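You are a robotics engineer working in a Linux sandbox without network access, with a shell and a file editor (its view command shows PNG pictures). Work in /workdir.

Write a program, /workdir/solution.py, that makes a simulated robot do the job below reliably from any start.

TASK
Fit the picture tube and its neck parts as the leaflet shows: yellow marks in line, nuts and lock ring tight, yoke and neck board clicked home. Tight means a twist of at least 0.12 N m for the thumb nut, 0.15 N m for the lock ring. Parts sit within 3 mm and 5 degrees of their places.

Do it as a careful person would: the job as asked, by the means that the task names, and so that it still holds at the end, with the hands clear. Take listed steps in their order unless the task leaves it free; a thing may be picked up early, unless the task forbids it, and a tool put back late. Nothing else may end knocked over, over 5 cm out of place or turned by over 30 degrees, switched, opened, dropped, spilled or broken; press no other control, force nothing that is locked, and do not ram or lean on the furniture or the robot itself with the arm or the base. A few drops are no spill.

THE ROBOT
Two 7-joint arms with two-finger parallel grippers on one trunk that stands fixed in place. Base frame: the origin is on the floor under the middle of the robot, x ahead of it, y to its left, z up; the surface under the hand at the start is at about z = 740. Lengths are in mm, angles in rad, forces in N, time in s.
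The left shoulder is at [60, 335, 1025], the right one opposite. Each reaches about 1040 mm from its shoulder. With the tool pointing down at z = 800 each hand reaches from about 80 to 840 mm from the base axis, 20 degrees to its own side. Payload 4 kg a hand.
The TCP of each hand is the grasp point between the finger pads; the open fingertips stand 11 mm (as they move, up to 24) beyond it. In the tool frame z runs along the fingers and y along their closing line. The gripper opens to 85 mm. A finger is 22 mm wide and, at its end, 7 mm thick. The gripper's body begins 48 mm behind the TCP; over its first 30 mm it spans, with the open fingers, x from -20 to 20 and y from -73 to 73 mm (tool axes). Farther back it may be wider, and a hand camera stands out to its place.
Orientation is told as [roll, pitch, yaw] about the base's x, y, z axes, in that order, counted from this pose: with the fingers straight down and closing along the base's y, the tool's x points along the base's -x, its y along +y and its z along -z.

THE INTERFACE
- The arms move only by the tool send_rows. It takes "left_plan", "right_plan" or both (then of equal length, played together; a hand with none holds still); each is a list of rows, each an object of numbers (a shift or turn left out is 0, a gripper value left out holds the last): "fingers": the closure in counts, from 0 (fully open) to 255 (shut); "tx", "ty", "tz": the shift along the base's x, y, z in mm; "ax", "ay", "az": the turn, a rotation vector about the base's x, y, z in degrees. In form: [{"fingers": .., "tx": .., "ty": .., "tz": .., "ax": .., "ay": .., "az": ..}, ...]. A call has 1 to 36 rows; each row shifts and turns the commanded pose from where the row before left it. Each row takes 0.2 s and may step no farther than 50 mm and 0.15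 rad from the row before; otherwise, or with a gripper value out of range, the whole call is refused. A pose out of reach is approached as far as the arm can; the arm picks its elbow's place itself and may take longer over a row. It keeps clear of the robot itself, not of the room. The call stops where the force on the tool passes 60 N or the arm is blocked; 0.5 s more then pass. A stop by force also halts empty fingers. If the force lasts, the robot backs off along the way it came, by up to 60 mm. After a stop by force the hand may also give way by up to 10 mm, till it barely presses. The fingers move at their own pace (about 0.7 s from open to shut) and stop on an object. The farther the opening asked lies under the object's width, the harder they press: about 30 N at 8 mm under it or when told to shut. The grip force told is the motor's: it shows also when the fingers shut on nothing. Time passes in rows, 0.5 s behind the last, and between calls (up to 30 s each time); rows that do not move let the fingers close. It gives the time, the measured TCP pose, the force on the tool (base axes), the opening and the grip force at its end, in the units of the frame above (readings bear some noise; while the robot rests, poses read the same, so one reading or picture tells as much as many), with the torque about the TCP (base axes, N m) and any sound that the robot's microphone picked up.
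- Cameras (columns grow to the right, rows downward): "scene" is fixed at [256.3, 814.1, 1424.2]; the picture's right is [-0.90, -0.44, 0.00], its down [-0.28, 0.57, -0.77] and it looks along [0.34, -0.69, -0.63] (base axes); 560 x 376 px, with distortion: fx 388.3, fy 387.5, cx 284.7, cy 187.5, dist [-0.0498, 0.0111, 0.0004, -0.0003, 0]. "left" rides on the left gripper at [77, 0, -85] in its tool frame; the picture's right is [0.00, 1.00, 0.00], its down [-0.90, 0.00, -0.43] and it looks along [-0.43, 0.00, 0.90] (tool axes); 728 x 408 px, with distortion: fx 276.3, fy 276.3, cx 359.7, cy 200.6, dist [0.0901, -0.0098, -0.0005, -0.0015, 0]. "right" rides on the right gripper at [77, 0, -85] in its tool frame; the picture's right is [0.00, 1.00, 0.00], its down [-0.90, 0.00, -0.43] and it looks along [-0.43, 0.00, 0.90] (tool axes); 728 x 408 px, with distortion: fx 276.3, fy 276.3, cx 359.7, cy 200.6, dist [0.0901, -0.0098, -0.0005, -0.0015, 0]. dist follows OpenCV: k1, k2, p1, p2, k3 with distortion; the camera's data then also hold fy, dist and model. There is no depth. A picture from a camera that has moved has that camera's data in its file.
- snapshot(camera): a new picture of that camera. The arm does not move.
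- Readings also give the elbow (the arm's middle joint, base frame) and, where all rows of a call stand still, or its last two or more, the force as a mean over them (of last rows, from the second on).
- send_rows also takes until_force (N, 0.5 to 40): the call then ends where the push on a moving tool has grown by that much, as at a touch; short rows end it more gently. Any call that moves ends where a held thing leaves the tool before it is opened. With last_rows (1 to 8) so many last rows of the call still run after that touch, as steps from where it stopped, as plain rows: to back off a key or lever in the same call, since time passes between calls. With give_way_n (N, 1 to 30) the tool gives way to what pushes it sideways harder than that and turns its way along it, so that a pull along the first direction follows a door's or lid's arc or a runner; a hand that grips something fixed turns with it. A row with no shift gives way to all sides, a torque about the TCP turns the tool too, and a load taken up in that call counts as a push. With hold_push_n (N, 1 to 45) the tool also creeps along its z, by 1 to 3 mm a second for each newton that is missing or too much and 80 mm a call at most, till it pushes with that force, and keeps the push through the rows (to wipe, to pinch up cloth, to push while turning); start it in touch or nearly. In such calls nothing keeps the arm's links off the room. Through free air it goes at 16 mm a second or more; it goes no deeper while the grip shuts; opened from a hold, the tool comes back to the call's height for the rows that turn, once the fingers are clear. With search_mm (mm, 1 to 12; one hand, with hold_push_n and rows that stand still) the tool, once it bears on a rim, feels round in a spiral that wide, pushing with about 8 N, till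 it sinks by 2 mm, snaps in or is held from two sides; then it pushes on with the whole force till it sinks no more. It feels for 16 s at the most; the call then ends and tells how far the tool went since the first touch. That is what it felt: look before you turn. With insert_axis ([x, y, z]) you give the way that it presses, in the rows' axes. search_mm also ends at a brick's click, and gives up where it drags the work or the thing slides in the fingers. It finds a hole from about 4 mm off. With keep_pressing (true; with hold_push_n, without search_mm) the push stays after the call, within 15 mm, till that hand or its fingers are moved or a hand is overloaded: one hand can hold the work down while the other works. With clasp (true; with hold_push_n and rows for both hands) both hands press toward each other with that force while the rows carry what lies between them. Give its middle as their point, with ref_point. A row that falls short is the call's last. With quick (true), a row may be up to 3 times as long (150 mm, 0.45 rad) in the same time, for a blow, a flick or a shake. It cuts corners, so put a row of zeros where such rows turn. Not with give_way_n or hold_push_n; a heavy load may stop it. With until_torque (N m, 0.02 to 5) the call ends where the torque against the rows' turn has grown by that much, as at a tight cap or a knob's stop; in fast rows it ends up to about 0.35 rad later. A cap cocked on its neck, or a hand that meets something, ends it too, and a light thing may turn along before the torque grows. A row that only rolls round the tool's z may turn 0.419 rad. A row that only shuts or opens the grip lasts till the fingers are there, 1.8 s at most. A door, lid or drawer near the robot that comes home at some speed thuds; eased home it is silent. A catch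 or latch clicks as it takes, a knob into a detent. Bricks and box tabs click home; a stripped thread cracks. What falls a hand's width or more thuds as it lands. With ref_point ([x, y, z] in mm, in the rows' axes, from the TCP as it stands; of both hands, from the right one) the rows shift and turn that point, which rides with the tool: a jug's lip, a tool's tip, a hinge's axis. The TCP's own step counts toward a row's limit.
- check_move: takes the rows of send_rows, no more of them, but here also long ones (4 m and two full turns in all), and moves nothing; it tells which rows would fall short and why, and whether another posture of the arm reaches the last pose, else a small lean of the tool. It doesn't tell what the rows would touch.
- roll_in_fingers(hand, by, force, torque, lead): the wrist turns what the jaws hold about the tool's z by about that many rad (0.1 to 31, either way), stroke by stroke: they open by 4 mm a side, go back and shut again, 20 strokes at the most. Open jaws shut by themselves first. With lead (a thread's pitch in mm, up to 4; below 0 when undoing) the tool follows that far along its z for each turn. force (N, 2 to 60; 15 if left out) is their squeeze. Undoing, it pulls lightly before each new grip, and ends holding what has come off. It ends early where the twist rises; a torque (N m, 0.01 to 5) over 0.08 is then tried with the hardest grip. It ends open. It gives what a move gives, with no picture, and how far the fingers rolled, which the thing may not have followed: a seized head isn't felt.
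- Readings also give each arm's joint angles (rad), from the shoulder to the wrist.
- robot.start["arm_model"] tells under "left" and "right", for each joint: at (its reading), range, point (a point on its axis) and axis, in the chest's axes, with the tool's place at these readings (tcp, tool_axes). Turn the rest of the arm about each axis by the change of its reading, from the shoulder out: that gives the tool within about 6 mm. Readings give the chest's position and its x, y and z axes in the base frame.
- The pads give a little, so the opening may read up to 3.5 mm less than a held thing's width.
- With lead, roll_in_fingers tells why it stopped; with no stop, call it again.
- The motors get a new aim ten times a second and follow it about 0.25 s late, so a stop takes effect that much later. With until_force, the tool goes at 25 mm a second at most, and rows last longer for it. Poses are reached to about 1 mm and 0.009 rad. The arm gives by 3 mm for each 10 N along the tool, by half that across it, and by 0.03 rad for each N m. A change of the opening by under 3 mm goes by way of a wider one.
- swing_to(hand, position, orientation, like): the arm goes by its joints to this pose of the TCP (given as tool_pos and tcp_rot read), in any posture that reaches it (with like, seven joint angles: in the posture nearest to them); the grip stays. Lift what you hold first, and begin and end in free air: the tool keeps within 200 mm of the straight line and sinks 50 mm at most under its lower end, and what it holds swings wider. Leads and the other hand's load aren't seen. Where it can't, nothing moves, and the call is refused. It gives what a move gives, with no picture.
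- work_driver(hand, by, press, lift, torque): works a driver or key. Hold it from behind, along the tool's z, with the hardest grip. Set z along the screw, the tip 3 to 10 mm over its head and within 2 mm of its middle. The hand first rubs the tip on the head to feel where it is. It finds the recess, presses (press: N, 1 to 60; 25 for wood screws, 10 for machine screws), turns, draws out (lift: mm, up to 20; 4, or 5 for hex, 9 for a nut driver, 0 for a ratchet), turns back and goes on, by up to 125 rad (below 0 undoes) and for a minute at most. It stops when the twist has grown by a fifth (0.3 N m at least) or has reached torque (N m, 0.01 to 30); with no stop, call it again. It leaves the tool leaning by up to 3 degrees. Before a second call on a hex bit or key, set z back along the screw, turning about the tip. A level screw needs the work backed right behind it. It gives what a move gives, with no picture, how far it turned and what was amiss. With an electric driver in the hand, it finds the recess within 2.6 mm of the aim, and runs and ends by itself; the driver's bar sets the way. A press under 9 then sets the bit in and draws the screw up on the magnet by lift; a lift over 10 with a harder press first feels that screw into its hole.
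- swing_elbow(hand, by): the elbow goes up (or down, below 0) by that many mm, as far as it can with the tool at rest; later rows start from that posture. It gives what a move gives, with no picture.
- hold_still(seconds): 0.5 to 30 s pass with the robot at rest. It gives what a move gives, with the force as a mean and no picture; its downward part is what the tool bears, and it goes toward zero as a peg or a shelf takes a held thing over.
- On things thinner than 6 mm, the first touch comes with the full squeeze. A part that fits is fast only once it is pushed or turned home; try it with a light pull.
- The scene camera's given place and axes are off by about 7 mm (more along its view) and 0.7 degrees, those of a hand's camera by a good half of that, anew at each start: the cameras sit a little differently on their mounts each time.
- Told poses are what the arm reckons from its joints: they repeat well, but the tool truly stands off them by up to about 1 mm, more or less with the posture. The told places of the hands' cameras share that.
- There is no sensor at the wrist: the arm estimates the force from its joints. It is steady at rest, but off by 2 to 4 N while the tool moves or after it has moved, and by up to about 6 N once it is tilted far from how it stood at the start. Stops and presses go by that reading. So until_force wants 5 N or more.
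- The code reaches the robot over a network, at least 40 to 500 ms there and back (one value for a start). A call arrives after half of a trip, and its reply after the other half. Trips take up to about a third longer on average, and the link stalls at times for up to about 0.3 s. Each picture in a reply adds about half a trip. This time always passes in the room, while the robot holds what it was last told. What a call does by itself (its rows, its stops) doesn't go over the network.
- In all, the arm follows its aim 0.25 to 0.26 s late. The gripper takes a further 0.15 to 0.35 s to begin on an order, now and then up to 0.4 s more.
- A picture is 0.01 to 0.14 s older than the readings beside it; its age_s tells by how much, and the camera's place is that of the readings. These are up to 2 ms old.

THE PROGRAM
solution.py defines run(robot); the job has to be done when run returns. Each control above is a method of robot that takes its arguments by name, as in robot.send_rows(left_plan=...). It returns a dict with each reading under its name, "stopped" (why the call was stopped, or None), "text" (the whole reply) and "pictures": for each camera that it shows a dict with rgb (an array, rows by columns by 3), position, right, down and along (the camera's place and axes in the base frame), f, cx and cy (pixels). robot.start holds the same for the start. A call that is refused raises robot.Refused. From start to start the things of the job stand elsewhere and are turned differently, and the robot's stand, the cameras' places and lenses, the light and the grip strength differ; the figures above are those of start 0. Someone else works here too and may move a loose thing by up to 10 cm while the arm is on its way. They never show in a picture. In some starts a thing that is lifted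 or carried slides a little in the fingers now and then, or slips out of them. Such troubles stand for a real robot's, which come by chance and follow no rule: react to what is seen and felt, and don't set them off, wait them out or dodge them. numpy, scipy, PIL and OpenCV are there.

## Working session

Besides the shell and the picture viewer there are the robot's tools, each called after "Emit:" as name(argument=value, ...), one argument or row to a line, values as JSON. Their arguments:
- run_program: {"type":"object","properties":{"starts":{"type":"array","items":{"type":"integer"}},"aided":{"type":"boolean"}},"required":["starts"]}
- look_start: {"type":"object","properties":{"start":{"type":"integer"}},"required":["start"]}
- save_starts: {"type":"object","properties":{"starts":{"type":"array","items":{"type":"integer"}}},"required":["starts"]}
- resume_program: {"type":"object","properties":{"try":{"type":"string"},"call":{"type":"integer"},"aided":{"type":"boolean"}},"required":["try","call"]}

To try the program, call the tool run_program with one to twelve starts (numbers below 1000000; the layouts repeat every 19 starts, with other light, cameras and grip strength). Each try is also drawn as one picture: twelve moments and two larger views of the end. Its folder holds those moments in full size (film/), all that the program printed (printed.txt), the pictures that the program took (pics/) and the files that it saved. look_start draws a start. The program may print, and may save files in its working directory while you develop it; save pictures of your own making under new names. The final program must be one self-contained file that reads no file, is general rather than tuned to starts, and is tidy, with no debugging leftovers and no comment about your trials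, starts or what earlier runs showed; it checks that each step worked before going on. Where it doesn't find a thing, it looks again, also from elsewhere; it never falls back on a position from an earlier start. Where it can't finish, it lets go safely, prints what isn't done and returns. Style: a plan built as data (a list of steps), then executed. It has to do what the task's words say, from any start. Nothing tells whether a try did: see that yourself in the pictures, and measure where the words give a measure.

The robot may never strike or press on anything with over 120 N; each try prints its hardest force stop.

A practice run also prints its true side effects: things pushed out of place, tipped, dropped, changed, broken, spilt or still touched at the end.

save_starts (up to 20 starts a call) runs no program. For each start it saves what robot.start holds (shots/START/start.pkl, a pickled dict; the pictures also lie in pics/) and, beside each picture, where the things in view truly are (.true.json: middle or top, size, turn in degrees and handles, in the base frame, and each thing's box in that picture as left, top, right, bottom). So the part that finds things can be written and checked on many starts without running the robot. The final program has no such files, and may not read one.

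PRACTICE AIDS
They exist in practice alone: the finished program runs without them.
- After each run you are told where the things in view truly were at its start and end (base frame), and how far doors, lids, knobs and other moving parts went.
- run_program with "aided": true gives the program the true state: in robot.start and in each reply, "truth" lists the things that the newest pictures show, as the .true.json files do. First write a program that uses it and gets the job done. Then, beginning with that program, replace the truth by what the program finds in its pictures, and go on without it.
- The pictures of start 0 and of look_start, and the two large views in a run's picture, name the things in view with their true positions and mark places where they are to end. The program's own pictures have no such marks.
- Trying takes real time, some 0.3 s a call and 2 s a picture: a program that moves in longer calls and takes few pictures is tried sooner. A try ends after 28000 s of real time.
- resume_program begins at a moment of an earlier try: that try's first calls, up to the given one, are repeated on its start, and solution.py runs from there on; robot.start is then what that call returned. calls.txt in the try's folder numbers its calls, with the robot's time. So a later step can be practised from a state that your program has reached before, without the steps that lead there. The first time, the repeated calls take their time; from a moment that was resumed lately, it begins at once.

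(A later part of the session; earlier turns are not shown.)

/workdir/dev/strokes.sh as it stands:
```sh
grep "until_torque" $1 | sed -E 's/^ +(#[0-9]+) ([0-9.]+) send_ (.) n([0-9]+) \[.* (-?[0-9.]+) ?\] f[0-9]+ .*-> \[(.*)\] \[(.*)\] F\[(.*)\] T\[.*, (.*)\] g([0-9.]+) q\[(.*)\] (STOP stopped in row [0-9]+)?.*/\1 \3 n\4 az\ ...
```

```bash
cd /workdir && bash dev/strokes.sh runs/017_start7/log.txt | tail -70; echo; bash dev/strokes.sh runs/017_start13/log.txt | tail -40
```

```text
#83 r n11 az-215. rot[ -0.2 -0.7 160.9] F[-1.8 -0.7 0.4] Tz0.28	 g16.1 q[ 80 59 65 90 -57 69 -22] 
#85 r n11 az-215. rot[ 0. -0.3 161.1] F[-1.4 0. -1.4] Tz0.11	 g16.1 q[ 74 52 50 90 -45 60 -30] 
#87 r n11 az-215. rot[ 0. -0.4 161.3] F[ 0.3 -0.9 -1. ] Tz0.18	 g14.8 q[ 77 56 58 90 -51 64 -26] 
#89 r n11 az-215. rot[ -0.1 -0.2 161.1] F[ 1.6 1.5 -2.5] Tz-0.02	 g14.8 q[ 79 58 61 90 -54 66 -24] 
#91 r n11 az-215. rot[ -0.1 0. 161.1] F[-0.4 0.9 0.3] Tz0.21	 g15.6 q[ 79 58 62 90 -54 66 -24] 
#93 r n11 az-215. rot[ -0.1 -0.4 160.7] F[-0.9 -3.6 -1.2] Tz0.02	 g16.1 q[ 73 52 48 90 -43 59 -31] 
#95 r n11 az-215. rot[ -0.2 -0.6 160.8] F[-0.2 -2.6 0.5] Tz0.22	 g16.1 q[ 75 54 53 90 -48 62 -28] 
#97 r n11 az-215. rot[ -0.2 -0.4 161. ] F[ 0.5 -0.7 -1.1] Tz0.12	 g14.8 q[ 74 52 50 90 -45 60 -30] 
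#99 r n11 az-215. rot[ -0.3 -0.2 161.1] F[ 0.8 -2.2 -0.1] Tz0.1	 g14.8 q[ 78 56 59 90 -52 64 -25] 
#101 r n23 az-215. rot[ -0.1 -0.4 161.5] F[-0.1 -0.9 -0.3] Tz-0.02	 g15.6 q[ 44 44 -3 88 2 47 -66] 
#103 r n23 az-215. rot[ -0.6 -0.3 -49.1] F[ 1.4 -0.4 1. ] Tz0.09	 g14.8 q[ 15 63 -65 86 59 70 42] STOP stopped in row 9
#104 r n16 az-30. rot[ -0.5 -0.3 -50.3] F[ 1. -0.7 -0.2] Tz-0.13	 g14.8 q[ 15 63 -65 86 59 70 41] STOP stopped in row 4
#174 r n15 az-300. rot[ 0.1 -0.4 65. ] F[-5.1 -1.4 -1.1] Tz0.16	 g38.9 q[ 70 54 74 80 -52 83 -112] 
#176 r n15 az-300. rot[ 0. -0.4 65. ] F[-0.6 -2.6 0.3] Tz0.09	 g38.9 q[ 69 52 69 81 -48 80 -114] 
#178 r n15 az-300. rot[ 0.2 -0.6 64.9] F[-1.7 0. 0. ] Tz0.02	 g38.9 q[ 69 52 69 81 -49 80 -114] 
#180 r n31 az-300. rot[ -0.2 0.1 -178.9] F[ 3.1 1.7 -0.6] Tz-0.07	 g39.6 q[ 15 43 -38 78 27 68 -54] STOP stopped in row 21
#181 r n16 az-30. rot[ -0.3 0. 179.8] F[1.5 0.6 0.4] Tz-0.13	 g39.6 q[ 15 43 -38 78 26 68 -55] STOP stopped in row 4

#77 l n14 az-280. rot[-0.2 -0.3 5.2] F[ 2.7 -3.6 2. ] Tz-0.04	 g14.7 q[ 7 72 -58 49 55 80 127] 
#79 l n14 az-280. rot[-0.1 -0.2 5.5] F[ 1.2 -2.9 2. ] Tz0.03	 g14.7 q[ 9 69 -48 49 45 76 130] 
#81 l n14 az-280. rot[-0.1 -0.2 5.8] F[-0.6 -3.4 0.5] Tz-0.13	 g14.7 q[ 9 69 -50 49 47 77 129] 
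#83 l n14 az-280. rot[-0.1 -0.3 5.5] F[-0.5 -3.5 2.2] Tz0.03	 g14.7 q[ 7 73 -61 49 58 81 126] 
#85 l n14 az-280. rot[ 0.1 -0.3 5.7] F[ 0.4 -0.1 2.4] Tz-0.2	 g14.7 q[ 10 68 -45 49 43 76 131] 
#87 l n14 az-280. rot[ 0. -0.3 5.4] F[-0.3 -1.8 1.5] Tz0.07	 g14.7 q[ 8 71 -55 49 52 79 128] 
#89 l n14 az-280. rot[ 0.2 -0.3 5.3] F[ 1.3 -0.2 0.6] Tz-0.21	 g14.7 q[ 9 69 -50 49 47 77 129] 
#91 l n29 az-280. rot[ 0.1 -0.3 5.6] F[1.1 0. 0.6] Tz0.11	 g14.7 q[ 28 61 10 50 -9 69 155] 
#93 l n29 az-280. rot[ 0.2 -0.4 -170.2] F[0.6 1. 1.2] Tz-0.07	 g15.1 q[ 40 66 46 50 -43 77 -15] STOP stopped in row 12
#94 l n16 az-30. rot[ 0. -0.4 159.7] F[-0.1 0.4 1. ] Tz-0.19	 g15.5 q[ 39 65 42 50 -39 76 14] 
#96 l n29 az-280. rot[ 0.1 -0.5 -99.7] F[-0.5 0.7 0.6] Tz-0.05	 g16.0 q[ 43 69 58 51 -54 81 -81] STOP stopped in row 4
#97 l n16 az-30. rot[ -0.1 -0.3 -128.8] F[0.5 0. 0.8] Tz0.03	 g15.5 q[ 41 68 53 51 -49 79 -54] 
#99 l n29 az-280. rot[-0.2 -0.5 46. ] F[-0.1 -0.6 0.1] Tz-0.17	 g15.5 q[ 34 62 26 51 -24 71 121] STOP stopped in row 27
#100 l n16 az-30. rot[-0.4 -0.7 16.2] F[-0.2 -1.4 0.5] Tz-0.06	 g15.1 q[ 31 61 19 52 -17 69 148] 
#102 l n29 az-280. rot[-0.3 -0.6 5.7] F[ 1.8 -2.4 1.1] Tz0.17	 g15.1 q[ 31 61 17 51 -16 69 158] 
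#104 l n29 az-280. rot[-0.3 -0.4 9.8] F[0. 0.3 1.2] Tz-0.13	 g14.7 q[ 32 62 21 51 -20 70 156] STOP stopped in row 29
#106 l n16 az-30. rot[ -0.3 -0.4 -104.1] F[-0.4 0.8 1.6] Tz0.2	 g16.0 q[ 43 70 61 50 -57 83 -76] 
#108 l n29 az-280. rot[-0.4 -0.6 6.3] F[0. 0. 0.1] Tz0.04	 g14.7 q[ 34 62 26 51 -25 70 162] 
```

```bash
cd /workdir && grep -l "roll_" runs/*/calls.txt; grep -h "roll" runs/*/printed.txt runs/*/log.txt 2>/dev/null | cut -c1-420 | head -30; grep -v '^   #' runs/017_start7/log.txt | cut -c1-230
```

```text
runs/009_start4/calls.txt
runs/010_start4/calls.txt
runs/013_start4/calls.txt
roll t 80.2 [454.9 133.9 805.9] [ 0.06  0.   38.39] F [ 0.83 -0.31  0.79] T [0.07, -0.19, -0.04] gap 44.5 0.2 stop None ['fingers rolled: 6.283', 'strokes: 4']
roll t 119.8 [454.6 133.5 805.9] [ 0.29  0.29 37.82] F [ 1.05 -0.48 -0.75] T [0.31, -0.01, 0.14] gap 44.5 0.0 stop None ['fingers rolled: 6.283', 'strokes: 4']
roll t 152.8 [455.8 134.4 805.7] [ 0.29  0.29 37.59] F [ 0.53 -2.01 -0.32] T [0.38, -0.28, -0.12] gap 24.0 0.1 stop None ['fingers rolled: 6.283', 'strokes: 4']
roll t 222.4 [454.5 133.5 804.4] [  0.06   0.4  -63.83] F [ 1.95 -0.44  0.85] T [0.1, 0.2, -0.01] gap 42.9 0.1 stop None ['fingers rolled: 14.312', 'strokes: 6']
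roll t 261.0 [454.5 132.9 802.9] [ 0.29 -0.06 76.78] F [ 1.27  1.4  -0.24] T [-0.15, -0.02, -0.03] gap 22.7 0.0 stop the twist at the wrist rose to the torque asked for ['fingers rolled: 4.52', 'strokes: 4', 'stopped: the twist at the wrist rose to the torque asked for']
roll t 268.3 [519.5  54.2 910.3] [-0.29 -0.23 74.2 ] F [ 0.62 -0.63 -0.16] T [0.13, 0.05, -0.07] gap 58.9 0.1 stop the twist at the wrist rose to the torque asked for ['fingers rolled: 0.0', 'strokes: 2', 'stopped: the twist at the wrist rose to the torque asked for']
   seek
   survey 
      front [495.9   4.1 760.1] y99.5 t0.0 | err [0.9 0.1 0.1] dy-0 truetilt 0 foot 740.0
      tube [595.6 375.9 840.1] y84.6 t12.6 | err [-0.4  0.9 -2.9] dy1 truetilt 11 foot 734.0
      yoke [ 685.3 -157.6  780.5] y-171.5 t9.0 | err [ 0.3 -0.6 -0.5] dy-0 truetilt 9 foot 738.0
      neck board [ 428.1 -413.6  753.7] y80.6 t0.0 | err [ 0.1 -0.6 -0.3] dy1 truetilt 0 foot 740.0
      purple ring [ 499.6 -304.5  757.5] y-99.9 t0.0 | err [ 0.6 -0.5 -0.5] dy0 truetilt 0 foot 756.0
      lock ring [ 563.5 -377.6  747.2] y-0.0 t0.0 | err [0.5 0.4 1.2] dy-0 truetilt 0 foot 740.0
      nut [663.3 196.8 757.2] y0.0 t0.0 | err [-1.7 -1.2  0.2] dy-0 truetilt 0 foot 748.0
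      [(array([155.6, 135. , 121.7], dtype=float32), array([ 3.5, -2.3,  8.9]), array([0.2, 0.1, 0.1])), (array([141.2, 140.3, 138. ], dtype=float32), array([0.6, 0.2, 3.8]), array([ 0.4, -0.3, -0.2]))] cpu23.5
STEP tube fit_part #32 t65
   choose left direct=True lean 0 heading 162>228 strain 0.00 0.00 cpu0.2
   sight @35 tube [595.4 374.8 842.3] y83.6 t10.9 | err [-0.6 -0.2 -0.7] dy-0 truetilt 11 foot 734.0 moved [2.6 2.1] 0.80(c0.83 e0.91) 0.48(c0.67 e0.44) 0.49(c0.73 e0.33) 0.62(c0.82 e0.51) cpu2.2
   choose left direct=True lean 0 heading 162>228 strain 0.00 0.00 cpu0.2
   sight @37 tube [595.5 375.1 842.4] y83.6 t10.9 | err [-0.5  0.1 -0.6] dy-0 truetilt 11 foot 734.0 moved [0.4 0.1] 0.53(c0.80 e0.33) 0.55(c0.75 e0.46) 0.68(c0.83 e0.65) 0.41(c0.64 e0.28) cpu1.4
   grasp
   put
   check_held @42 tube [499.9 -20.4 883.4] y99.9 t0.3 | err [-1.1 -0.4 -0.6] dy-0 truetilt 0 foot 791.0 change [ 0.   0.2 -0.4] [ 0.2 -0.   0.2] 0.84(c0.91 e0.85) cpu0.1
   check_work @42 front [494.5   3.7 759.4] y99.4 t0.2 | err [-0.5 -0.3 -0.6] dy-1 truetilt 0 foot 740.0 change [-1.5 -0.3 -0.7] [ 0.   0.1 -0.1] e0.93 n264 cpu0.1
   check_held @46 tube [499.  -21.6 858.4] y99.3 t0.3 | err [-1.  -0.6 -0.6] dy0 truetilt 0 foot 766.0 change [ 0.1 -0.3  0.7] [-0.1 -0.  -0. ] 0.79(c0.90 e0.77) cpu0.2
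   check_work @46 front [494.9   3.9 759.3] y99.5 t0.2 | err [-0.1 -0.1 -0.7] dy-1 truetilt 0 foot 740.0 change [ 0.4  0.2 -0. ] [-0.  0.  0.] e0.96 n247 cpu0.1
   check_work @53 front [494.5   4.1 759.5] y99.4 t0.2 | err [-0.5  0.1 -0.5] dy-1 truetilt 0 foot 740.0 change [-0.4  0.2  0.2] [-0.1 -0.1 -0. ] e0.76 n176 cpu0.1
   check_seated @53 tube [498.6 -20.3 838.1] y99.4 t0.2 | err [-1.4  1.7 -0.9] dy0 truetilt 0 foot 746.0 0.77(c0.89 e0.72) off [1.4 0.2] cpu0.2
STEP nut 1 fit_part #53 t120
   choose left direct=True lean 0 heading 133>138 strain 0.00 0.00 cpu0.2
   sight @55 nut [663.4 197.4 755.5] y-0.0 t0.0 | err [-1.6 -0.6 -1.5] dy-0 truetilt 0 foot 748.0 moved [1.8 0. ] 0.96(c0.97 e0.98) 0.95(c0.97 e0.97) 0.86(c0.91 e0.91) 0.58(c0.82 e0.42) cpu0.7
   choose left direct=True lean 0 heading 133>138 strain 0.00 0.00 cpu0.1
   sight @57 nut [663.7 197.4 756.5] y-0.0 t0.0 | err [-1.3 -0.6 -0.5] dy-0 truetilt 0 foot 748.0 moved [1.1 0. ] 0.97(c0.97 e0.99) 0.97(c0.98 e0.98) 0.63(c0.88 e0.44) 0.87(c0.94 e0.86) cpu0.5
   grasp
   put
   check_held @65 nut [421.6  48.1 810.2] y-20.4 t1.3 | err [-0.4  0.1 -0.8] dy-0 truetilt 0 foot 802.0 change [-0.6 -0.2  0.2] [-1.1 -0.   0. ] 0.95(c0.97 e0.95) cpu0.1
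   check_work @65 front [494.8   4.2 759.3] y99.4 t0.2 | err [-0.2  0.2 -0.7] dy-1 truetilt 0 foot 740.0 change [ 0.4  0.1 -0.2] [-0.  -0.1 -0. ] e0.89 n141 cpu0.0
   check_held @68 nut [421.7  47.7 793.6] y-20.4 t0.5 | err [-1.3 -0.3 -0.4] dy-0 truetilt 1 foot 785.0 change [ 0.2 -0.6  0.3] [-0.5 -0.1 -0. ] 0.97(c0.97 e1.00) cpu0.1
   check_work @68 front [494.6   4.2 759.2] y99.4 t0.1 | err [-0.4  0.2 -0.8] dy-1 truetilt 0 foot 740.0 change [-0.2  0.  -0.1] [0.1 0.1 0. ] e0.94 n108 cpu0.1
   check_work @75 front [494.2   4.2 759.2] y99.5 t0.1 | err [-0.8 -0.8 -0.8] dy-0 truetilt 0 foot 740.0 change [-0.4  0.  -0. ] [0.  0.  0.1] e0.97 n135 cpu0.1
   check_seated @75 nut [421.9  48.1 781.6] y-20.5 t0.1 | err [-1.1  0.1 -0.4] dy-0 truetilt 0 foot 773.0 0.96(c0.98 e0.96) off [0.4 0.9] cpu0.2
STEP nut 1 tighten #75 t151
   check_work @78 front [495.7   4.8 759.6] y99.6 t0.0 | err [ 0.7 -0.2 -0.4] dy-0 truetilt 0 foot 740.0 change [1.6 0.6 0.5] [ 0.1 -0.2  0.1] e0.93 n182 cpu0.1
   check_seated @78 nut [423.2  48.4 781.9] y-20.4 t0.0 | err [ 0.2  0.4 -0.1] dy-0 truetilt 0 foot 773.0 0.99(c0.99 e1.00) off [0.3 0.8] cpu0.2
   screw
STEP yoke fit_part #106 t270
   choose right direct=True lean 8 heading 218>104 strain 0.00 0.00 cpu0.3
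   sight @108 yoke [ 685.4 -157.3  780.8] y-171.1 t9.2 | err [ 0.4 -0.3 -0.2] dy-0 truetilt 9 foot 738.0 moved [0.4 0.5] 0.88(c0.90 e0.95) 0.88(c0.90 e0.95) 0.88(c0.90 e0.95) 0.77(c0.84 e0.83) cpu1.2
   choose right direct=True lean 8 heading 219>104 strain 0.03 0.00 cpu0.3
   sight @110 yoke [ 685.2 -157.4  780. ] y-170.8 t9.2 | err [ 0.2 -0.4 -1. ] dy0 truetilt 9 foot 738.0 moved [0.8 0.5] 0.80(c0.88 e0.83) 0.81(c0.88 e0.84) 0.56(c0.69 e0.63) 0.80(c0.88 e0.83) cpu0.9
   grasp
   put
   check_held @120 yoke [499.4 -20.  987.7] y99.7 t0.3 | err [ 0.4 -0.  -1.3] dy-0 truetilt 1 foot 951.0 change [0.6 0.1 0.1] [ 0.3 -0.5 -0.1] 0.81(c0.87 e0.88) cpu0.2
   check_work @120 tube [499.8 -21.3 838.5] y99.6 t0.1 | err [ 0.8 -0.3 -0.5] dy-0 truetilt 0 foot 746.0 change [ 0.1 -1.5  0.2] [-0.1  0.  -0. ] e0.87 n196 cpu0.1
   check_held @122 yoke [500.3 -20.8 973.7] y99.6 t0.8 | err [ 0.3  0.2 -1.3] dy-0 truetilt 1 foot 938.0 change [0.2 0.7 0. ] [ 0.2 -0.4 -0.1] 0.82(c0.86 e0.89) cpu0.2
   check_work @122 tube [499.8 -21.1 838.5] y99.6 t0.1 | err [ 0.8 -0.1 -0.5] dy-0 truetilt 0 foot 746.0 change [0.  0.2 0. ] [-0.  0.  0.] e0.85 n191 cpu0.1
   check_work @127 tube [499.7 -21.  838.5] y99.6 t0.1 | err [ 0.7 -0.  -0.5] dy-0 truetilt 0 foot 746.0 change [-0.1  0.1  0. ] [-0.  -0.1  0.1] e0.90 n236 cpu0.1
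   check_seated @127 yoke [499.7 -21.  863.1] y99.6 t0.1 | err [0.7 0.  0.1] dy-0 truetilt 0 foot 826.0 0.84(c0.91 e0.85) off [0.4 0.7] cpu0.2
STEP purple ring 1 fit_part #127 t308
   choose right direct=True lean 0 heading 77>264 strain 0.08 0.00 cpu0.4
   sight @129 purple ring [ 500.  -304.4  758.8] y-99.8 t0.0 | err [ 1.  -0.4  0.8] dy0 truetilt 0 foot 756.0 moved [1.3 0.1] 0.91(c0.93 e0.96) 0.91(c0.93 e0.96) cpu0.6
   choose right direct=True lean 0 heading 77>264 strain 0.07 0.00 cpu0.3
   sight @131 purple ring [ 499.9 -304.   757.6] y-99.9 t0.0 | err [ 0.9 -0.  -0.4] dy0 truetilt 0 foot 756.0 moved [1.2 0.1] 0.89(c0.96 e0.84) 0.87(c0.97 e0.80) cpu0.4
   grasp
   put
   check_held @139 purple ring [499.  -18.2 944.1] y119.2 t0.4 | err [ 1.  -0.2  0.1] dy0 truetilt 0 foot 942.0 change [ 0.2 -0.4 -0.1] [-0.3 -0.1 -0.2] 0.94(c0.96 e0.96) cpu0.1
   check_work @139 tube [499.6 -20.9 838.4] y99.6 t0.1 | err [ 0.6  0.1 -0.6] dy-0 truetilt 0 foot 746.0 change [ 0.1 -0.2 -0. ] [ 0.2  0.1 -0. ] e0.83 n411 cpu0.2
   check_held @142 purple ring [497.9 -17.  907.5] y119.7 t0.2 | err [ 0.9  0.  -0.5] dy-0 truetilt 0 foot 906.0 change [0.5 0.  0.2] [-0.3 -0.2  0. ] 0.90(c0.94 e0.92) cpu0.1
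   check_work @142 tube [499.5 -20.9 838.8] y99.6 t0.2 | err [ 0.5  0.1 -0.2] dy-0 truetilt 0 foot 746.0 change [-0.2 -0.   0.3] [ 0.1 -0.  -0. ] e0.85 n357 cpu0.1
   check_work @149 tube [499.6 -21.  838.4] y99.6 t0.1 | err [ 0.6 -0.  -0.6] dy-0 truetilt 0 foot 746.0 change [ 0.1 -0.1 -0.4] [-0.1 -0.  -0. ] e0.75 n383 cpu0.2
   check_seated @149 purple ring [497.4 -17.2 864.3] y119.6 t0.1 | err [-0.6 -0.2  0.3] dy5 truetilt 0 foot 862.0 0.93(c0.95 e0.95) off [1.  4.6] cpu0.2
STEP lock ring fit_part #149 t345
   choose right direct=True lean 0 heading 141>140 strain 0.00 0.00 cpu0.2
   sight @151 lock ring [ 563.5 -377.8  745.8] y-0.0 t0.0 | err [ 0.5  0.2 -0.2] dy-0 truetilt 0 foot 740.0 moved [1.4 0. ] 0.91(c0.94 e0.93) 0.91(c0.94 e0.93) cpu0.4
   choose right direct=True lean 0 heading 111>110 strain 0.00 0.00 cpu0.1
   sight @153 lock ring [ 563.4 -377.4  745.7] y-0.0 t0.0 | err [ 0.4  0.6 -0.3] dy-0 truetilt 0 foot 740.0 moved [0.5 0. ] 0.89(c0.94 e0.89) 0.89(c0.94 e0.89) cpu0.3
   grasp
   put
   check_held @160 lock ring [499.  -20.1 948.1] y39.5 t0.2 | err [-0.   0.9 -0.9] dy-0 truetilt 0 foot 943.0 change [-0.1  1.  -0.2] [ 0.   0.1 -0. ] 0.91(c0.94 e0.93) cpu0.1
   check_work @160 tube [499.6 -20.9 838.5] y99.6 t0.1 | err [ 0.6  0.1 -0.5] dy-0 truetilt 0 foot 746.0 change [-0.1  0.3  0.1] [-0.2 -0.1 -0. ] e0.66 n383 cpu0.2
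   check_held @162 lock ring [499.9 -21.9 912.2] y39.5 t0.3 | err [-0.1  0.1 -0.8] dy-0 truetilt 0 foot 907.0 change [ 0.2 -0.9  0.5] [-0.4 -0.3 -0. ] 0.89(c0.94 e0.90) cpu0.1
   check_work @162 tube [499.5 -21.1 838.8] y99.6 t0.2 | err [ 0.5 -0.1 -0.2] dy-0 truetilt 0 foot 746.0 change [-0.2 -0.1  0.2] [-0.  -0.1 -0. ] e0.74 n389 cpu0.2
   check_work @169 tube [499.7 -21.4 838.7] y99.6 t0.2 | err [ 0.7 -0.4 -0.3] dy-0 truetilt 0 foot 746.0 change [ 0.2 -0.3 -0.1] [-0.  0.  0.] e0.73 n349 cpu0.2
   check_seated @169 lock ring [499.6 -21.2 895.5] y39.6 t0.2 | err [ 0.6 -0.2  0.5] dy-0 truetilt 0 foot 889.0 0.72(c0.87 e0.64) off [0.9 1.8] cpu0.3
STEP lock ring tighten #169 t379
   check_work @171 tube [499.7 -20.9 838.6] y99.6 t0.1 | err [ 0.7  0.1 -0.4] dy-0 truetilt 0 foot 746.0 change [ 0.2  0.4 -0. ] [ 0.1  0.3 -0. ] e0.74 n270 cpu0.2
   check_seated @171 lock ring [499.9 -20.8 895.4] y39.6 t0.1 | err [0.9 0.2 0.4] dy-0 truetilt 0 foot 889.0 0.78(c0.90 e0.72) off [0.8 0.6] cpu0.3
   screw
STEP neck board fit_part #183 t436
   choose right direct=True lean 0 heading 184>154 strain 0.37 0.00 cpu0.1
   sight @185 neck board [ 428.3 -413.3  753.8] y80.3 t0.0 | err [ 0.3 -0.3 -0.2] dy0 truetilt 0 foot 740.0 moved [0.4 0.3] 0.81(c0.88 e0.85) 0.81(c0.88 e0.85) cpu0.6
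   choose right direct=True lean 0 heading 184>154 strain 0.36 0.00 cpu0.0
   sight @187 neck board [ 428.4 -413.2  753.3] y80.5 t0.0 | err [ 0.4 -0.2 -0.7] dy0 truetilt 0 foot 740.0 moved [0.6 0.2] 0.74(c0.86 e0.73) 0.74(c0.86 e0.73) 0.50(c0.80 e0.24) cpu0.6
   grasp
   put
   check_held @193 neck board [499.4 -21.2 965.9] y99.1 t0.4 | err [ 0.4 -0.2 -0.1] dy0 truetilt 0 foot 952.0 change [-0.1 -0.3  0.4] [-0.   0.2 -0.3] 0.67(c0.80 e0.68) 0.57(c0.76 e0.51) cpu0.2
   check_work @193 tube [500.  -21.  838.5] y99.6 t0.1 | err [ 1.   0.  -0.5] dy-0 truetilt 0 foot 746.0 change [ 0.1 -0.1 -0.1] [ 0.  -0.2  0. ] e0.65 n375 cpu0.1
   check_held @196 neck board [500.1 -21.1 951.5] y100.0 t0.5 | err [ 1.1 -0.1  0.5] dy0 truetilt 0 foot 937.0 change [0.5 0.  0.3] [ 0.2 -0.4  0. ] 0.67(c0.80 e0.67) 0.66(c0.80 e0.66) cpu0.2
   check_work @196 tube [500.2 -21.  838.7] y99.6 t0.1 | err [ 1.2  0.  -0.3] dy-0 truetilt 0 foot 746.0 change [0.1 0.1 0.2] [-0.1 -0.  -0. ] e0.69 n361 cpu0.2
   check_work @203 tube [500.1 -21.  838.5] y99.6 t0.1 | err [ 1.1 -0.  -0.5] dy-0 truetilt 0 foot 746.0 change [-0.1 -0.1 -0.2] [ 0.1 -0.   0. ] e0.60 n332 cpu0.2
   check_seated @203 neck board [499.9 -20.9 936.1] y99.6 t0.1 | err [0.9 0.1 0.1] dy1 truetilt 0 foot 922.0 0.60(c0.72 e0.67) off [1.1 0.6] cpu0.3
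```

```bash
cd /workdir && python3 -c "
from PIL import Image
import glob
for f in sorted(glob.glob('dev/lf*.png')): print(f, Image.open(f).size)
"; sed -n '/STEP purple/,/STEP lock/p' runs/017_start7/log.txt | grep '^   #' | cut -c1-250; grep -v '^   #' runs/017_start9/log.txt | grep -E "seated" | cut -c1-200
```

```text
dev/lf0.png (1747, 979)
dev/lf1.png (1747, 979)
dev/lf2.png (1747, 979)
dev/lf3.png (1747, 979)
dev/lf4.png (1747, 979)
dev/lf5.png (1747, 979)
dev/lf6.png (1747, 979)
dev/lf7.png (1747, 979)
dev/lf8.png (1747, 979)
dev/lf9.png (1747, 979)
   #128 311.9 send_ r n11 [   2.8 -284.5 -162.1    6.1    5.4  -21.9] f74  -> [ 499.6 -304.1  859.2] [  0.4  -0.2 122.9] F[ 0.9  1.7 -0.1] T[-0.31, 0.24, 0.12] g60.0 q[-18  35 -32 102  24  50 -82]  
   #130 315.4 send_ r n8 [  1.1   4.1 -66.5  -0.1  -0.5 -42.7] f86  -> [ 501.3 -299.1  791.9] [-0.1  0.  80.1] F[ 0.9 -1.2  0.2] T[0.17, 0.1, 0.01] g55.9 q[  -8   39  -17  106   18   37 -120]  
   #132 317.1 send_ r n1 [-0.7 -0.5 -0.3  0.   0.   0. ]  -> [ 500.9 -300.   792.6] [-0.3  0.  80.1] F[ 1.4 -0.6 -1. ] T[0.23, 0.25, 0.04] g55.9 q[  -8   39  -17  106   18   37 -120]  
   #133 318.1 send_ r n1 [-0.4  0.4 -1.   0.   0.   0. ]  -> [ 500.1 -299.1  791.7] [-0.2  0.  80.2] F[ 2.3 -0.4 -0.5] T[0.12, 0.24, 0.06] g55.9 q[  -8   39  -17  106   18   37 -120]  
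   #134 319.5 send_ r n3 [  0.5  -0.5 -13.6   0.    0.   -0. ] {'until_force': 8} -> [ 500.3 -300.1  777.8] [-0.2  0.  80.2] F[1.7 0.4 0.6] T[-0.12, 0.42, 0.08] g55.9 q[  -8   41  -17  107   20   35 -122]  
   #135 320.9 send_ r n1 [0 0 0 0 0 0] f157  -> [ 500.2 -300.2  778. ] [-0.2  0.  80.2] F[1.3 0.2 0.6] T[-0.13, 0.38, 0.04] g42.0 q[  -8   41  -17  107   20   35 -122]  
   #136 322.4 send_ r n4 [ 0.  0. 25.  0.  0.  0.]  -> [ 500.1 -300.   802.9] [-0.3  0.  80.2] F[ 1.4  0.6 -0.8] T[-0.03, 0.27, -0.01] g42.0 q[  -9   38  -19  106   19   39 -120]  
   #137 330.4 send_ r n36 [ -0.8 279.8 177.2  -0.6   0.8 219.5]  -> [500.7 -20.9 979.6] [  0.   -0.1 -60.4] F[ 2.   2.  -0.7] T[-0.44, 0.17, 0.01] g42.0 q[  5  52 -72  70  48  89  52]  
   #138 331.4 send_ r n1 [  0.   0. -15.   0.   0.   0.]  -> [500.6 -21.1 964.7] [  0.1  -0.1 -60.5] F[1.1 0.4 0.3] T[-0.19, 0.2, 0.12] g42.0 q[  4  52 -71  72  49  87  51]  
   #140 333.0 send_ r n1 [-1.2  0.8  0.5  0.3  0.4  0.4]  -> [499.4 -20.6 964.9] [  0.    0.4 -60. ] F[1.1 0.  0.1] T[-0.05, 0.21, 0.0] g42.0 q[  4  52 -72  72  49  87  51]  
   #141 335.4 send_ r n8 [ -0.1   0.4 -36.5  -0.   -0.   -0. ] {'until_force': 7} -> [499.2 -20.  927.9] [  0.    0.4 -60. ] F[1.9 2.2 0.5] T[-0.43, 0.32, 0.27] g42.0 q[  4  54 -70  76  50  82  50]  
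   #143 336.9 send_ r n1 [-0.6 -0.3  0.6 -0.  -0.  -0. ]  -> [498.4 -20.6 929.1] [  0.1   0.4 -60. ] F[ 2.2  1.4 -0.3] T[-0.33, 0.45, 0.14] g42.0 q[  4  54 -70  76  50  82  50]  
   #144 337.8 send_ r n1 [ 0.2  0.3 -0.6 -0.  -0.   0. ]  -> [498.4 -20.4 928. ] [  0.    0.4 -60. ] F[2.6 2.1 0.1] T[-0.5, 0.47, 0.06] g42.0 q[  4  54 -70  76  50  82  50]  
   #145 338.7 send_ r n1 [ 0.2  0.1  0.5 -0.  -0.  -0. ]  -> [499.1 -19.9 929.2] [  0.    0.4 -60. ] F[2.9 2.5 0. ] T[-0.54, 0.54, -0.01] g42.0 q[  4  54 -70  76  50  82  50]  
   #146 342.2 send_ r n13 [  0.    0.  -49.1  -0.   -0.   -0. ] {'until_force': 6} -> [498.9 -20.1 884.4] [  0.    0.4 -60. ] F[1.8 0.7 2. ] T[-0.25, 0.47, 0.25] g41.5 q[  3  58 -68  80  53  78  47] STOP stopped in row 13 (right hand): the force on t
   #147 343.6 send_ r n1 [0 0 0 0 0 0] f86  -> [498.9 -20.1 884.4] [  0.    0.4 -60. ] F[2.5 0.9 1. ] T[-0.3, 0.53, 0.3] g56.4 q[  3  58 -68  80  53  78  47]  
   #148 345.1 send_ r n4 [ 0.   0.  80.3 -0.  -0.  -0. ]  -> [498.4 -20.4 965.1] [ -0.3   0.4 -60. ] F[ 2.2  0.5 -0.6] T[-0.28, 0.39, -0.02] g56.4 q[  4  52 -71  72  48  87  52]  
   check_seated @50 tube [607.8  41.4 837.5] y-89.9 t0.1 | err [-0.2 -0.6 -1.5] dy0 truetilt 0 foot 746.0 0.83(c0.94 e0.78) off [1.  0.2] cpu0.2
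   check_seated @70 nut [671.6 -39.  782.6] y-30.1 t0.2 | err [-0.4 -1.   0.6] dy0 truetilt 0 foot 773.0 0.98(c0.98 e1.00) off [0.5 0.7] cpu0.2
   check_seated @72 nut [671.9 -38.8 782.5] y-30.1 t0.0 | err [-0.1 -0.8  0.5] dy0 truetilt 0 foot 773.0 0.95(c0.98 e0.93) off [0.2 0.6] cpu0.2
   check_seated @117 yoke [608.3  41.6 863.4] y-90.1 t0.1 | err [ 0.3 -0.4  0.4] dy-0 truetilt 0 foot 826.0 0.93(c0.95 e0.96) off [0.6 0.4] cpu0.2
   check_seated @136 purple ring [609.1  37.9 865. ] y-70.1 t0.1 | err [0.1 0.9 1. ] dy-0 truetilt 0 foot 862.0 0.92(c0.96 e0.92) off [0.5 0.9] cpu0.3
   check_seated @157 lock ring [607.9  41.9 895.7] y44.9 t0.2 | err [-0.1 -0.1  0.7] dy-0 truetilt 0 foot 889.0 0.51(c0.71 e0.45) off [1.1 1.4] cpu0.3
   check_seated @159 lock ring [607.3  42.  895.4] y44.9 t0.1 | err [-0.7  0.   0.4] dy-0 truetilt 0 foot 889.0 0.64(c0.82 e0.55) off [0.8 1.6] cpu0.3
   check_seated @189 neck board [607.8  41.6 936.3] y-90.1 t0.1 | err [-0.2 -0.4  0.3] dy-0 truetilt 0 foot 922.0 0.95(c0.98 e0.94) off [0.7 0.6] cpu0.3
```

View /workdir/dev/lf9.png

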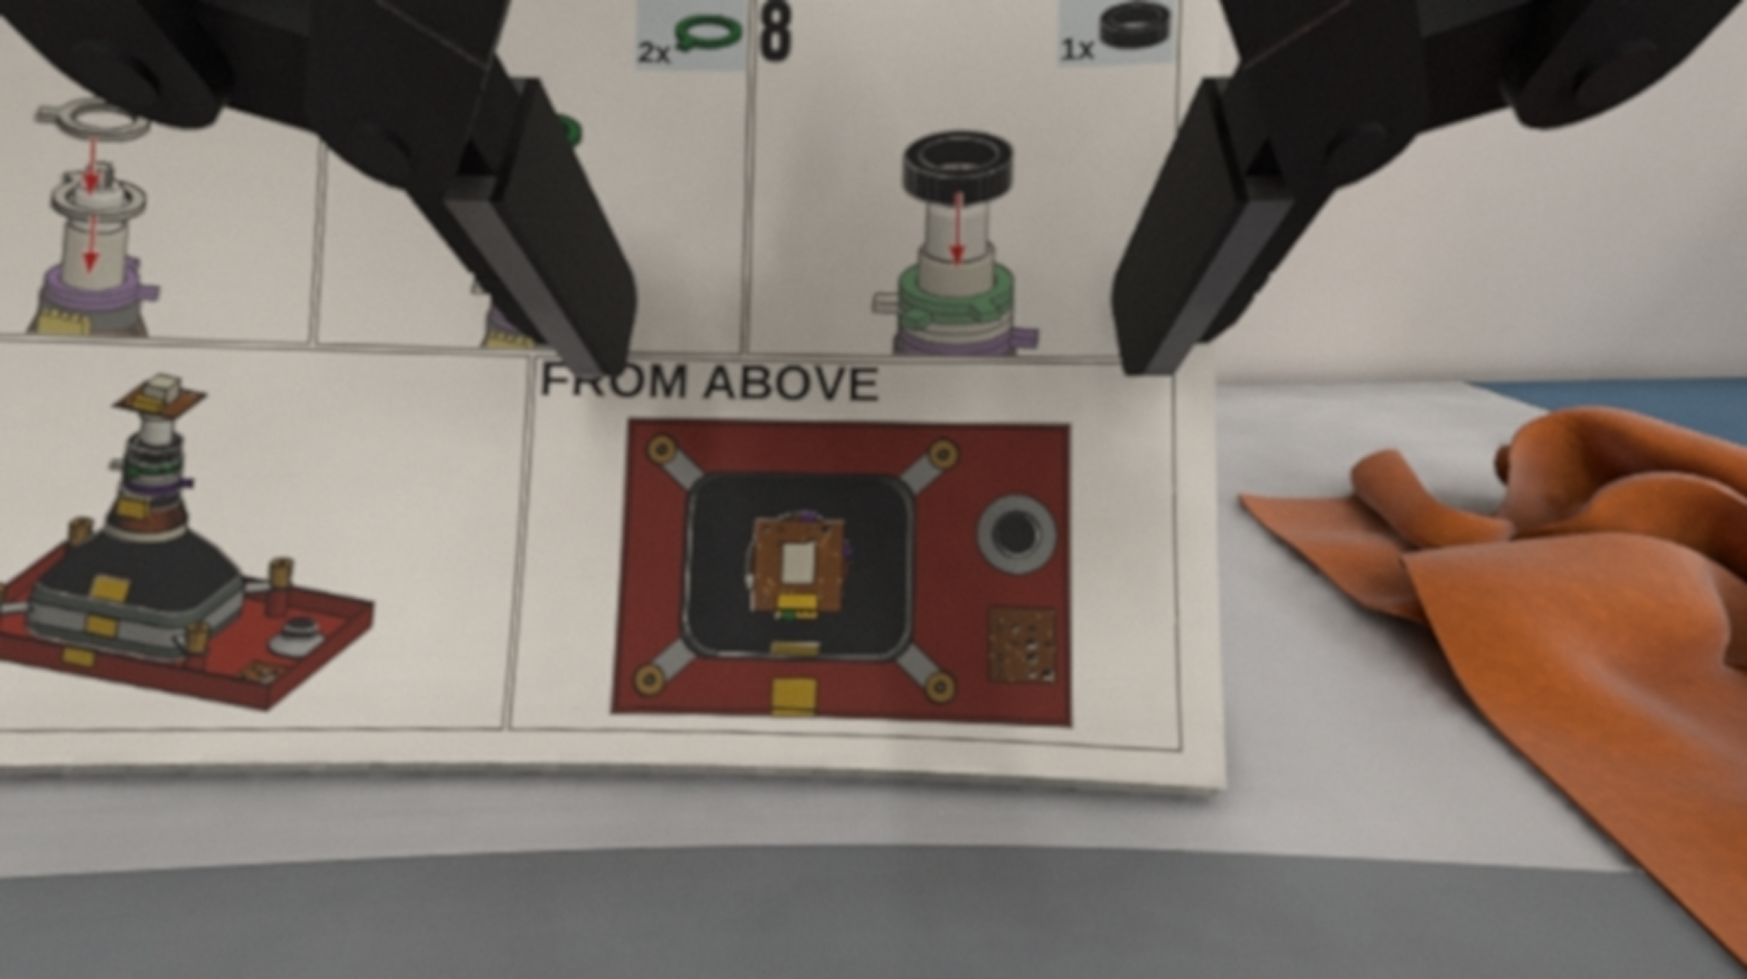

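```bash
cd /workdir && for f in runs/01[67]_*/log.txt; do if grep -q "STEP purple" $f; then echo == $f; sed -n '/STEP purple/,/STEP lock/p' $f | grep -E "sight|f157|check_held|seated|'until_force': 6" | cut -c1-210; fi; done; grep -n "ring" runs/01[0-3]_start4/printed.txt | cut -c1-200 | head -20
```

```text
== runs/017_start1/log.txt
   sight @137 purple ring [ 650.5 -304.7  759.9] y-99.9 t0.0 | err [ 1.5 -0.7  1.9] dy0 truetilt 0 foot 756.0 moved [1.2 6.3] 0.91(c0.94 e0.94) 0.91(c0.94 e0.94) cpu0.6
   sight @139 purple ring [ 650.  -304.6  758.8] y-100.5 t0.0 | err [ 1.  -0.6  0.8] dy-0 truetilt 0 foot 756.0 moved [1.2 0.6] 0.93(c0.97 e0.93) 0.93(c0.97 e0.92) cpu0.4
   #141 347.8 send_ r n1 [0 0 0 0 0 0] f157  -> [ 654.5 -296.2  778.8] [ 0.  14.8 44. ] F[-0.6 -0.6  2.6] T[0.28, -0.15, 0.01] g41.7 q[  23   67   43   54  -29   80 -127]  
   check_held @144 purple ring [739.8  16.5 945.1] y88.2 t0.7 | err [ 0.8 -0.5  0.1] dy-1 truetilt 3 foot 941.0 change [ 0.7  0.3 -0.3] [0.5 0.2 0.4] 0.97(c0.99 e0.96) cpu0.1
   check_held @147 purple ring [740.5  15.9 908.4] y87.8 t1.1 | err [ 0.5 -0.1  0.4] dy-1 truetilt 2 foot 905.0 change [ 0.2 -0.3  0.7] [ 0.9 -0.3 -0.4] 0.93(c0.99 e0.88) cpu0.1
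   #150 365.5 send_ r n13 [  0.    0.  -48.6  -0.    0.    0. ] {'until_force': 6} -> [735.7   7.7 885.8] [   0.9   13.7 -127. ] F[-0.7  0.7  2. ] T[-0.16, -0.07, 0.0] g41.7 q[ 27  63  13  32 -19  73  34] STOP 
   check_seated @153 purple ring [740.6  15.5 865.3] y87.9 t0.2 | err [ 1.6 -0.5  1.3] dy-2 truetilt 0 foot 862.0 0.95(c0.99 e0.92) off [1.3 2.2] cpu0.2
== runs/017_start4/log.txt
   sight @116 purple ring [ 449.8 -312.6  758.9] y-96.9 t0.0 | err [-1.2 -0.6  0.9] dy0 truetilt 0 foot 756.0 moved [1.2 0.1] 0.92(c0.93 e0.99) 0.93(c0.94 e0.97) cpu0.6
   sight @118 purple ring [ 449.7 -312.2  757.4] y-97.0 t0.0 | err [-1.3 -0.2 -0.6] dy-0 truetilt 0 foot 756.0 moved [1.6 0.1] 0.90(c0.96 e0.86) 0.89(c0.97 e0.85) cpu0.4
   #121 299.6 send_ r n1 [0 0 0 0 0 0] f157  -> [ 449.9 -307.4  778.4] [ 0.   0.  83.4] F[-0.1 -0.9  0.8] T[0.24, -0.06, -0.03] g41.9 q[ 25  39  32 118 -36  34 -65]  
   check_held @124 purple ring [519.2  49.8 944. ] y-69.2 t0.4 | err [-0.8 -1.2 -1. ] dy-0 truetilt 0 foot 943.0 change [-0.5  0.3 -0.3] [-0.1  0.1 -0.1] 0.94(c0.97 e0.93) cpu0.1
   check_held @128 purple ring [520.8  50.  908.2] y-68.4 t0.2 | err [-0.2 -1.  -0.8] dy-0 truetilt 0 foot 907.0 change [ 0.  -0.   0.5] [0.2 0.1 0.4] 0.91(c0.96 e0.90) cpu0.1
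   #132 317.8 send_ r n13 [  0.   0. -49.  -0.   0.   0.] {'until_force': 6} -> [518.9  54.5 884.5] [ -0.2   0.  111.7] F[ 1.5 -1.2  1.5] T[0.21, -0.02, -0.04] g41.9 q[ 54  49  31  66 -25  71 -93] STOP stopped 
   check_seated @135 purple ring [520.3  50.2 864.2] y-68.8 t0.1 | err [-0.7 -0.8  0.2] dy-1 truetilt 0 foot 862.0 0.94(c0.96 e0.95) off [0.5 0.3] cpu0.3
== runs/017_start7/log.txt
   sight @129 purple ring [ 500.  -304.4  758.8] y-99.8 t0.0 | err [ 1.  -0.4  0.8] dy0 truetilt 0 foot 756.0 moved [1.3 0.1] 0.91(c0.93 e0.96) 0.91(c0.93 e0.96) cpu0.6
   sight @131 purple ring [ 499.9 -304.   757.6] y-99.9 t0.0 | err [ 0.9 -0.  -0.4] dy0 truetilt 0 foot 756.0 moved [1.2 0.1] 0.89(c0.96 e0.84) 0.87(c0.97 e0.80) cpu0.4
   #135 320.9 send_ r n1 [0 0 0 0 0 0] f157  -> [ 500.2 -300.2  778. ] [-0.2  0.  80.2] F[1.3 0.2 0.6] T[-0.13, 0.38, 0.04] g42.0 q[  -8   41  -17  107   20   35 -122]  
   check_held @139 purple ring [499.  -18.2 944.1] y119.2 t0.4 | err [ 1.  -0.2  0.1] dy0 truetilt 0 foot 942.0 change [ 0.2 -0.4 -0.1] [-0.3 -0.1 -0.2] 0.94(c0.96 e0.96) cpu0.1
   check_held @142 purple ring [497.9 -17.  907.5] y119.7 t0.2 | err [ 0.9  0.  -0.5] dy-0 truetilt 0 foot 906.0 change [0.5 0.  0.2] [-0.3 -0.2  0. ] 0.90(c0.94 e0.92) cpu0.1
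   #146 342.2 send_ r n13 [  0.    0.  -49.1  -0.   -0.   -0. ] {'until_force': 6} -> [498.9 -20.1 884.4] [  0.    0.4 -60. ] F[1.8 0.7 2. ] T[-0.25, 0.47, 0.25] g41.5 q[  3  58 -68  80  53  78  47] STOP stoppe
   check_seated @149 purple ring [497.4 -17.2 864.3] y119.6 t0.1 | err [-0.6 -0.2  0.3] dy5 truetilt 0 foot 862.0 0.93(c0.95 e0.95) off [1.  4.6] cpu0.2
== runs/017_start9/log.txt
   sight @119 purple ring [ 548.8 -304.6  758.7] y-99.7 t0.0 | err [-0.2 -0.6  0.7] dy0 truetilt 0 foot 756.0 moved [1.1 0.9] 0.93(c0.95 e0.96) 0.93(c0.95 e0.96) cpu0.5
   sight @121 purple ring [ 548.7 -304.9  758.9] y-100.2 t0.0 | err [-0.3 -0.9  0.9] dy-0 truetilt 0 foot 756.0 moved [0.4 0.5] 0.88(c0.96 e0.83) 0.89(c0.96 e0.84) cpu0.4
   #126 314.4 send_ r n1 [0 0 0 0 0 0] f157  -> [ 550.1 -301.   779.4] [ 0.2 -0.3 79.6] F[-1.3 -0.4  4. ] T[-0.01, -0.02, 0.03] g41.9 q[   3   43    0   96    0   40 -103]  
   check_held @129 purple ring [609.   37.3 944.3] y-70.2 t0.3 | err [-0.   0.3  0.3] dy-0 truetilt 0 foot 942.0 change [-0.6  0.2 -0.6] [0.3 0.2 0.2] 0.94(c0.96 e0.95) cpu0.1
   check_held @131 purple ring [609.7  38.6 908.2] y-70.2 t0.1 | err [-0.3 -0.4  0.2] dy-0 truetilt 0 foot 906.0 change [ 0.   0.3 -0. ] [-0.2 -0.   0.1] 0.93(c0.95 e0.95) cpu0.1
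   #133 327.2 send_ r n13 [  0.    0.  -48.9  -0.   -0.    0. ] {'until_force': 6} -> [608.6  41.1 885.9] [  0.1  -0.2 109.3] F[-0.4 -0.8  3. ] T[-0.13, 0.08, 0.13] g41.9 q[  32   58   -7   43    6   80 -107] S
   check_seated @136 purple ring [609.1  37.9 865. ] y-70.1 t0.1 | err [0.1 0.9 1. ] dy-0 truetilt 0 foot 862.0 0.92(c0.96 e0.92) off [0.5 0.9] cpu0.3
runs/012_start4/printed.txt:2:   TRUTH {'name': 'purple magnet ring', 'centre': [521.0, 52.0, 949.0], 'yaw': -68.0, 'tilt': 1, 'foot_top_z': [947.0, 952.0]}
runs/012_start4/printed.txt:5:   TRUTH {'name': 'purple magnet ring', 'centre': [521.0, 52.0, 864.0], 'yaw': -67.0, 'tilt': 0, 'foot_top_z': [862.0, 866.0]}
runs/012_start4/printed.txt:7:   TRUTH {'name': 'purple magnet ring', 'centre': [524.0, 55.0, 949.0], 'yaw': -9.0, 'tilt': 0, 'foot_top_z': [946.0, 951.0]}
runs/012_start4/printed.txt:10:   TRUTH {'name': 'purple magnet ring', 'centre': [521.0, 52.0, 864.0], 'yaw': -67.0, 'tilt': 0, 'foot_top_z': [862.0, 866.0]}
runs/012_start4/printed.txt:11:   TRUTH {'name': 'purple magnet ring', 'centre': [524.0, 54.0, 868.0], 'yaw': -9.0, 'tilt': 0, 'foot_top_z': [866.0, 870.0]}
runs/012_start4/printed.txt:13:   TRUTH {'name': 'white magnet ring', 'centre': [522.0, 59.0, 949.0], 'yaw': 51.0, 'tilt': 0, 'foot_top_z': [947.0, 951.0]}
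runs/012_start4/printed.txt:16:   TRUTH {'name': 'purple magnet ring', 'centre': [521.0, 52.0, 864.0], 'yaw': -67.0, 'tilt': 0, 'foot_top_z': [862.0, 866.0]}
runs/012_start4/printed.txt:17:   TRUTH {'name': 'purple magnet ring', 'centre': [524.0, 54.0, 868.0], 'yaw': -9.0, 'tilt': 0, 'foot_top_z': [866.0, 870.0]}
runs/012_start4/printed.txt:18:   TRUTH {'name': 'white magnet ring', 'centre': [523.0, 59.0, 872.0], 'yaw': 52.0, 'tilt': 0, 'foot_top_z': [870.0, 874.0]}
runs/012_start4/printed.txt:20:   TRUTH {'name': 'white magnet ring', 'centre': [518.0, 59.0, 949.0], 'yaw': 111.0, 'tilt': 0, 'foot_top_z': [947.0, 951.0]}
runs/012_start4/printed.txt:23:   TRUTH {'name': 'purple magnet ring', 'centre': [521.0, 52.0, 864.0], 'yaw': -67.0, 'tilt': 0, 'foot_top_z': [862.0, 866.0]}
runs/012_start4/printed.txt:24:   TRUTH {'name': 'purple magnet ring', 'centre': [524.0, 54.0, 868.0], 'yaw': -9.0, 'tilt': 0, 'foot_top_z': [866.0, 870.0]}
runs/012_start4/printed.txt:25:   TRUTH {'name': 'white magnet ring', 'centre': [523.0, 58.0, 872.0], 'yaw': 52.0, 'tilt': 0, 'foot_top_z': [870.0, 874.0]}
runs/012_start4/printed.txt:26:   TRUTH {'name': 'white magnet ring', 'centre': [518.0, 59.0, 876.0], 'yaw': 111.0, 'tilt': 0, 'foot_top_z': [874.0, 878.0]}
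runs/012_start4/printed.txt:28:   TRUTH {'name': 'green magnet ring', 'centre': [514.0, 56.0, 950.0], 'yaw': 172.0, 'tilt': 0, 'foot_top_z': [947.0, 952.0]}
runs/012_start4/printed.txt:31:   TRUTH {'name': 'purple magnet ring', 'centre': [521.0, 52.0, 864.0], 'yaw': -67.0, 'tilt': 0, 'foot_top_z': [862.0, 866.0]}
runs/012_start4/printed.txt:32:   TRUTH {'name': 'purple magnet ring', 'centre': [524.0, 54.0, 868.0], 'yaw': -9.0, 'tilt': 0, 'foot_top_z': [866.0, 870.0]}
runs/012_start4/printed.txt:33:   TRUTH {'name': 'white magnet ring', 'centre': [523.0, 59.0, 872.0], 'yaw': 52.0, 'tilt': 0, 'foot_top_z': [870.0, 874.0]}
runs/012_start4/printed.txt:34:   TRUTH {'name': 'white magnet ring', 'centre': [518.0, 59.0, 876.0], 'yaw': 111.0, 'tilt': 0, 'foot_top_z': [874.0, 878.0]}
runs/012_start4/printed.txt:35:   TRUTH {'name': 'green magnet ring', 'centre': [515.0, 56.0, 880.0], 'yaw': 171.0, 'tilt': 0, 'foot_top_z': [878.0, 882.0]}
```

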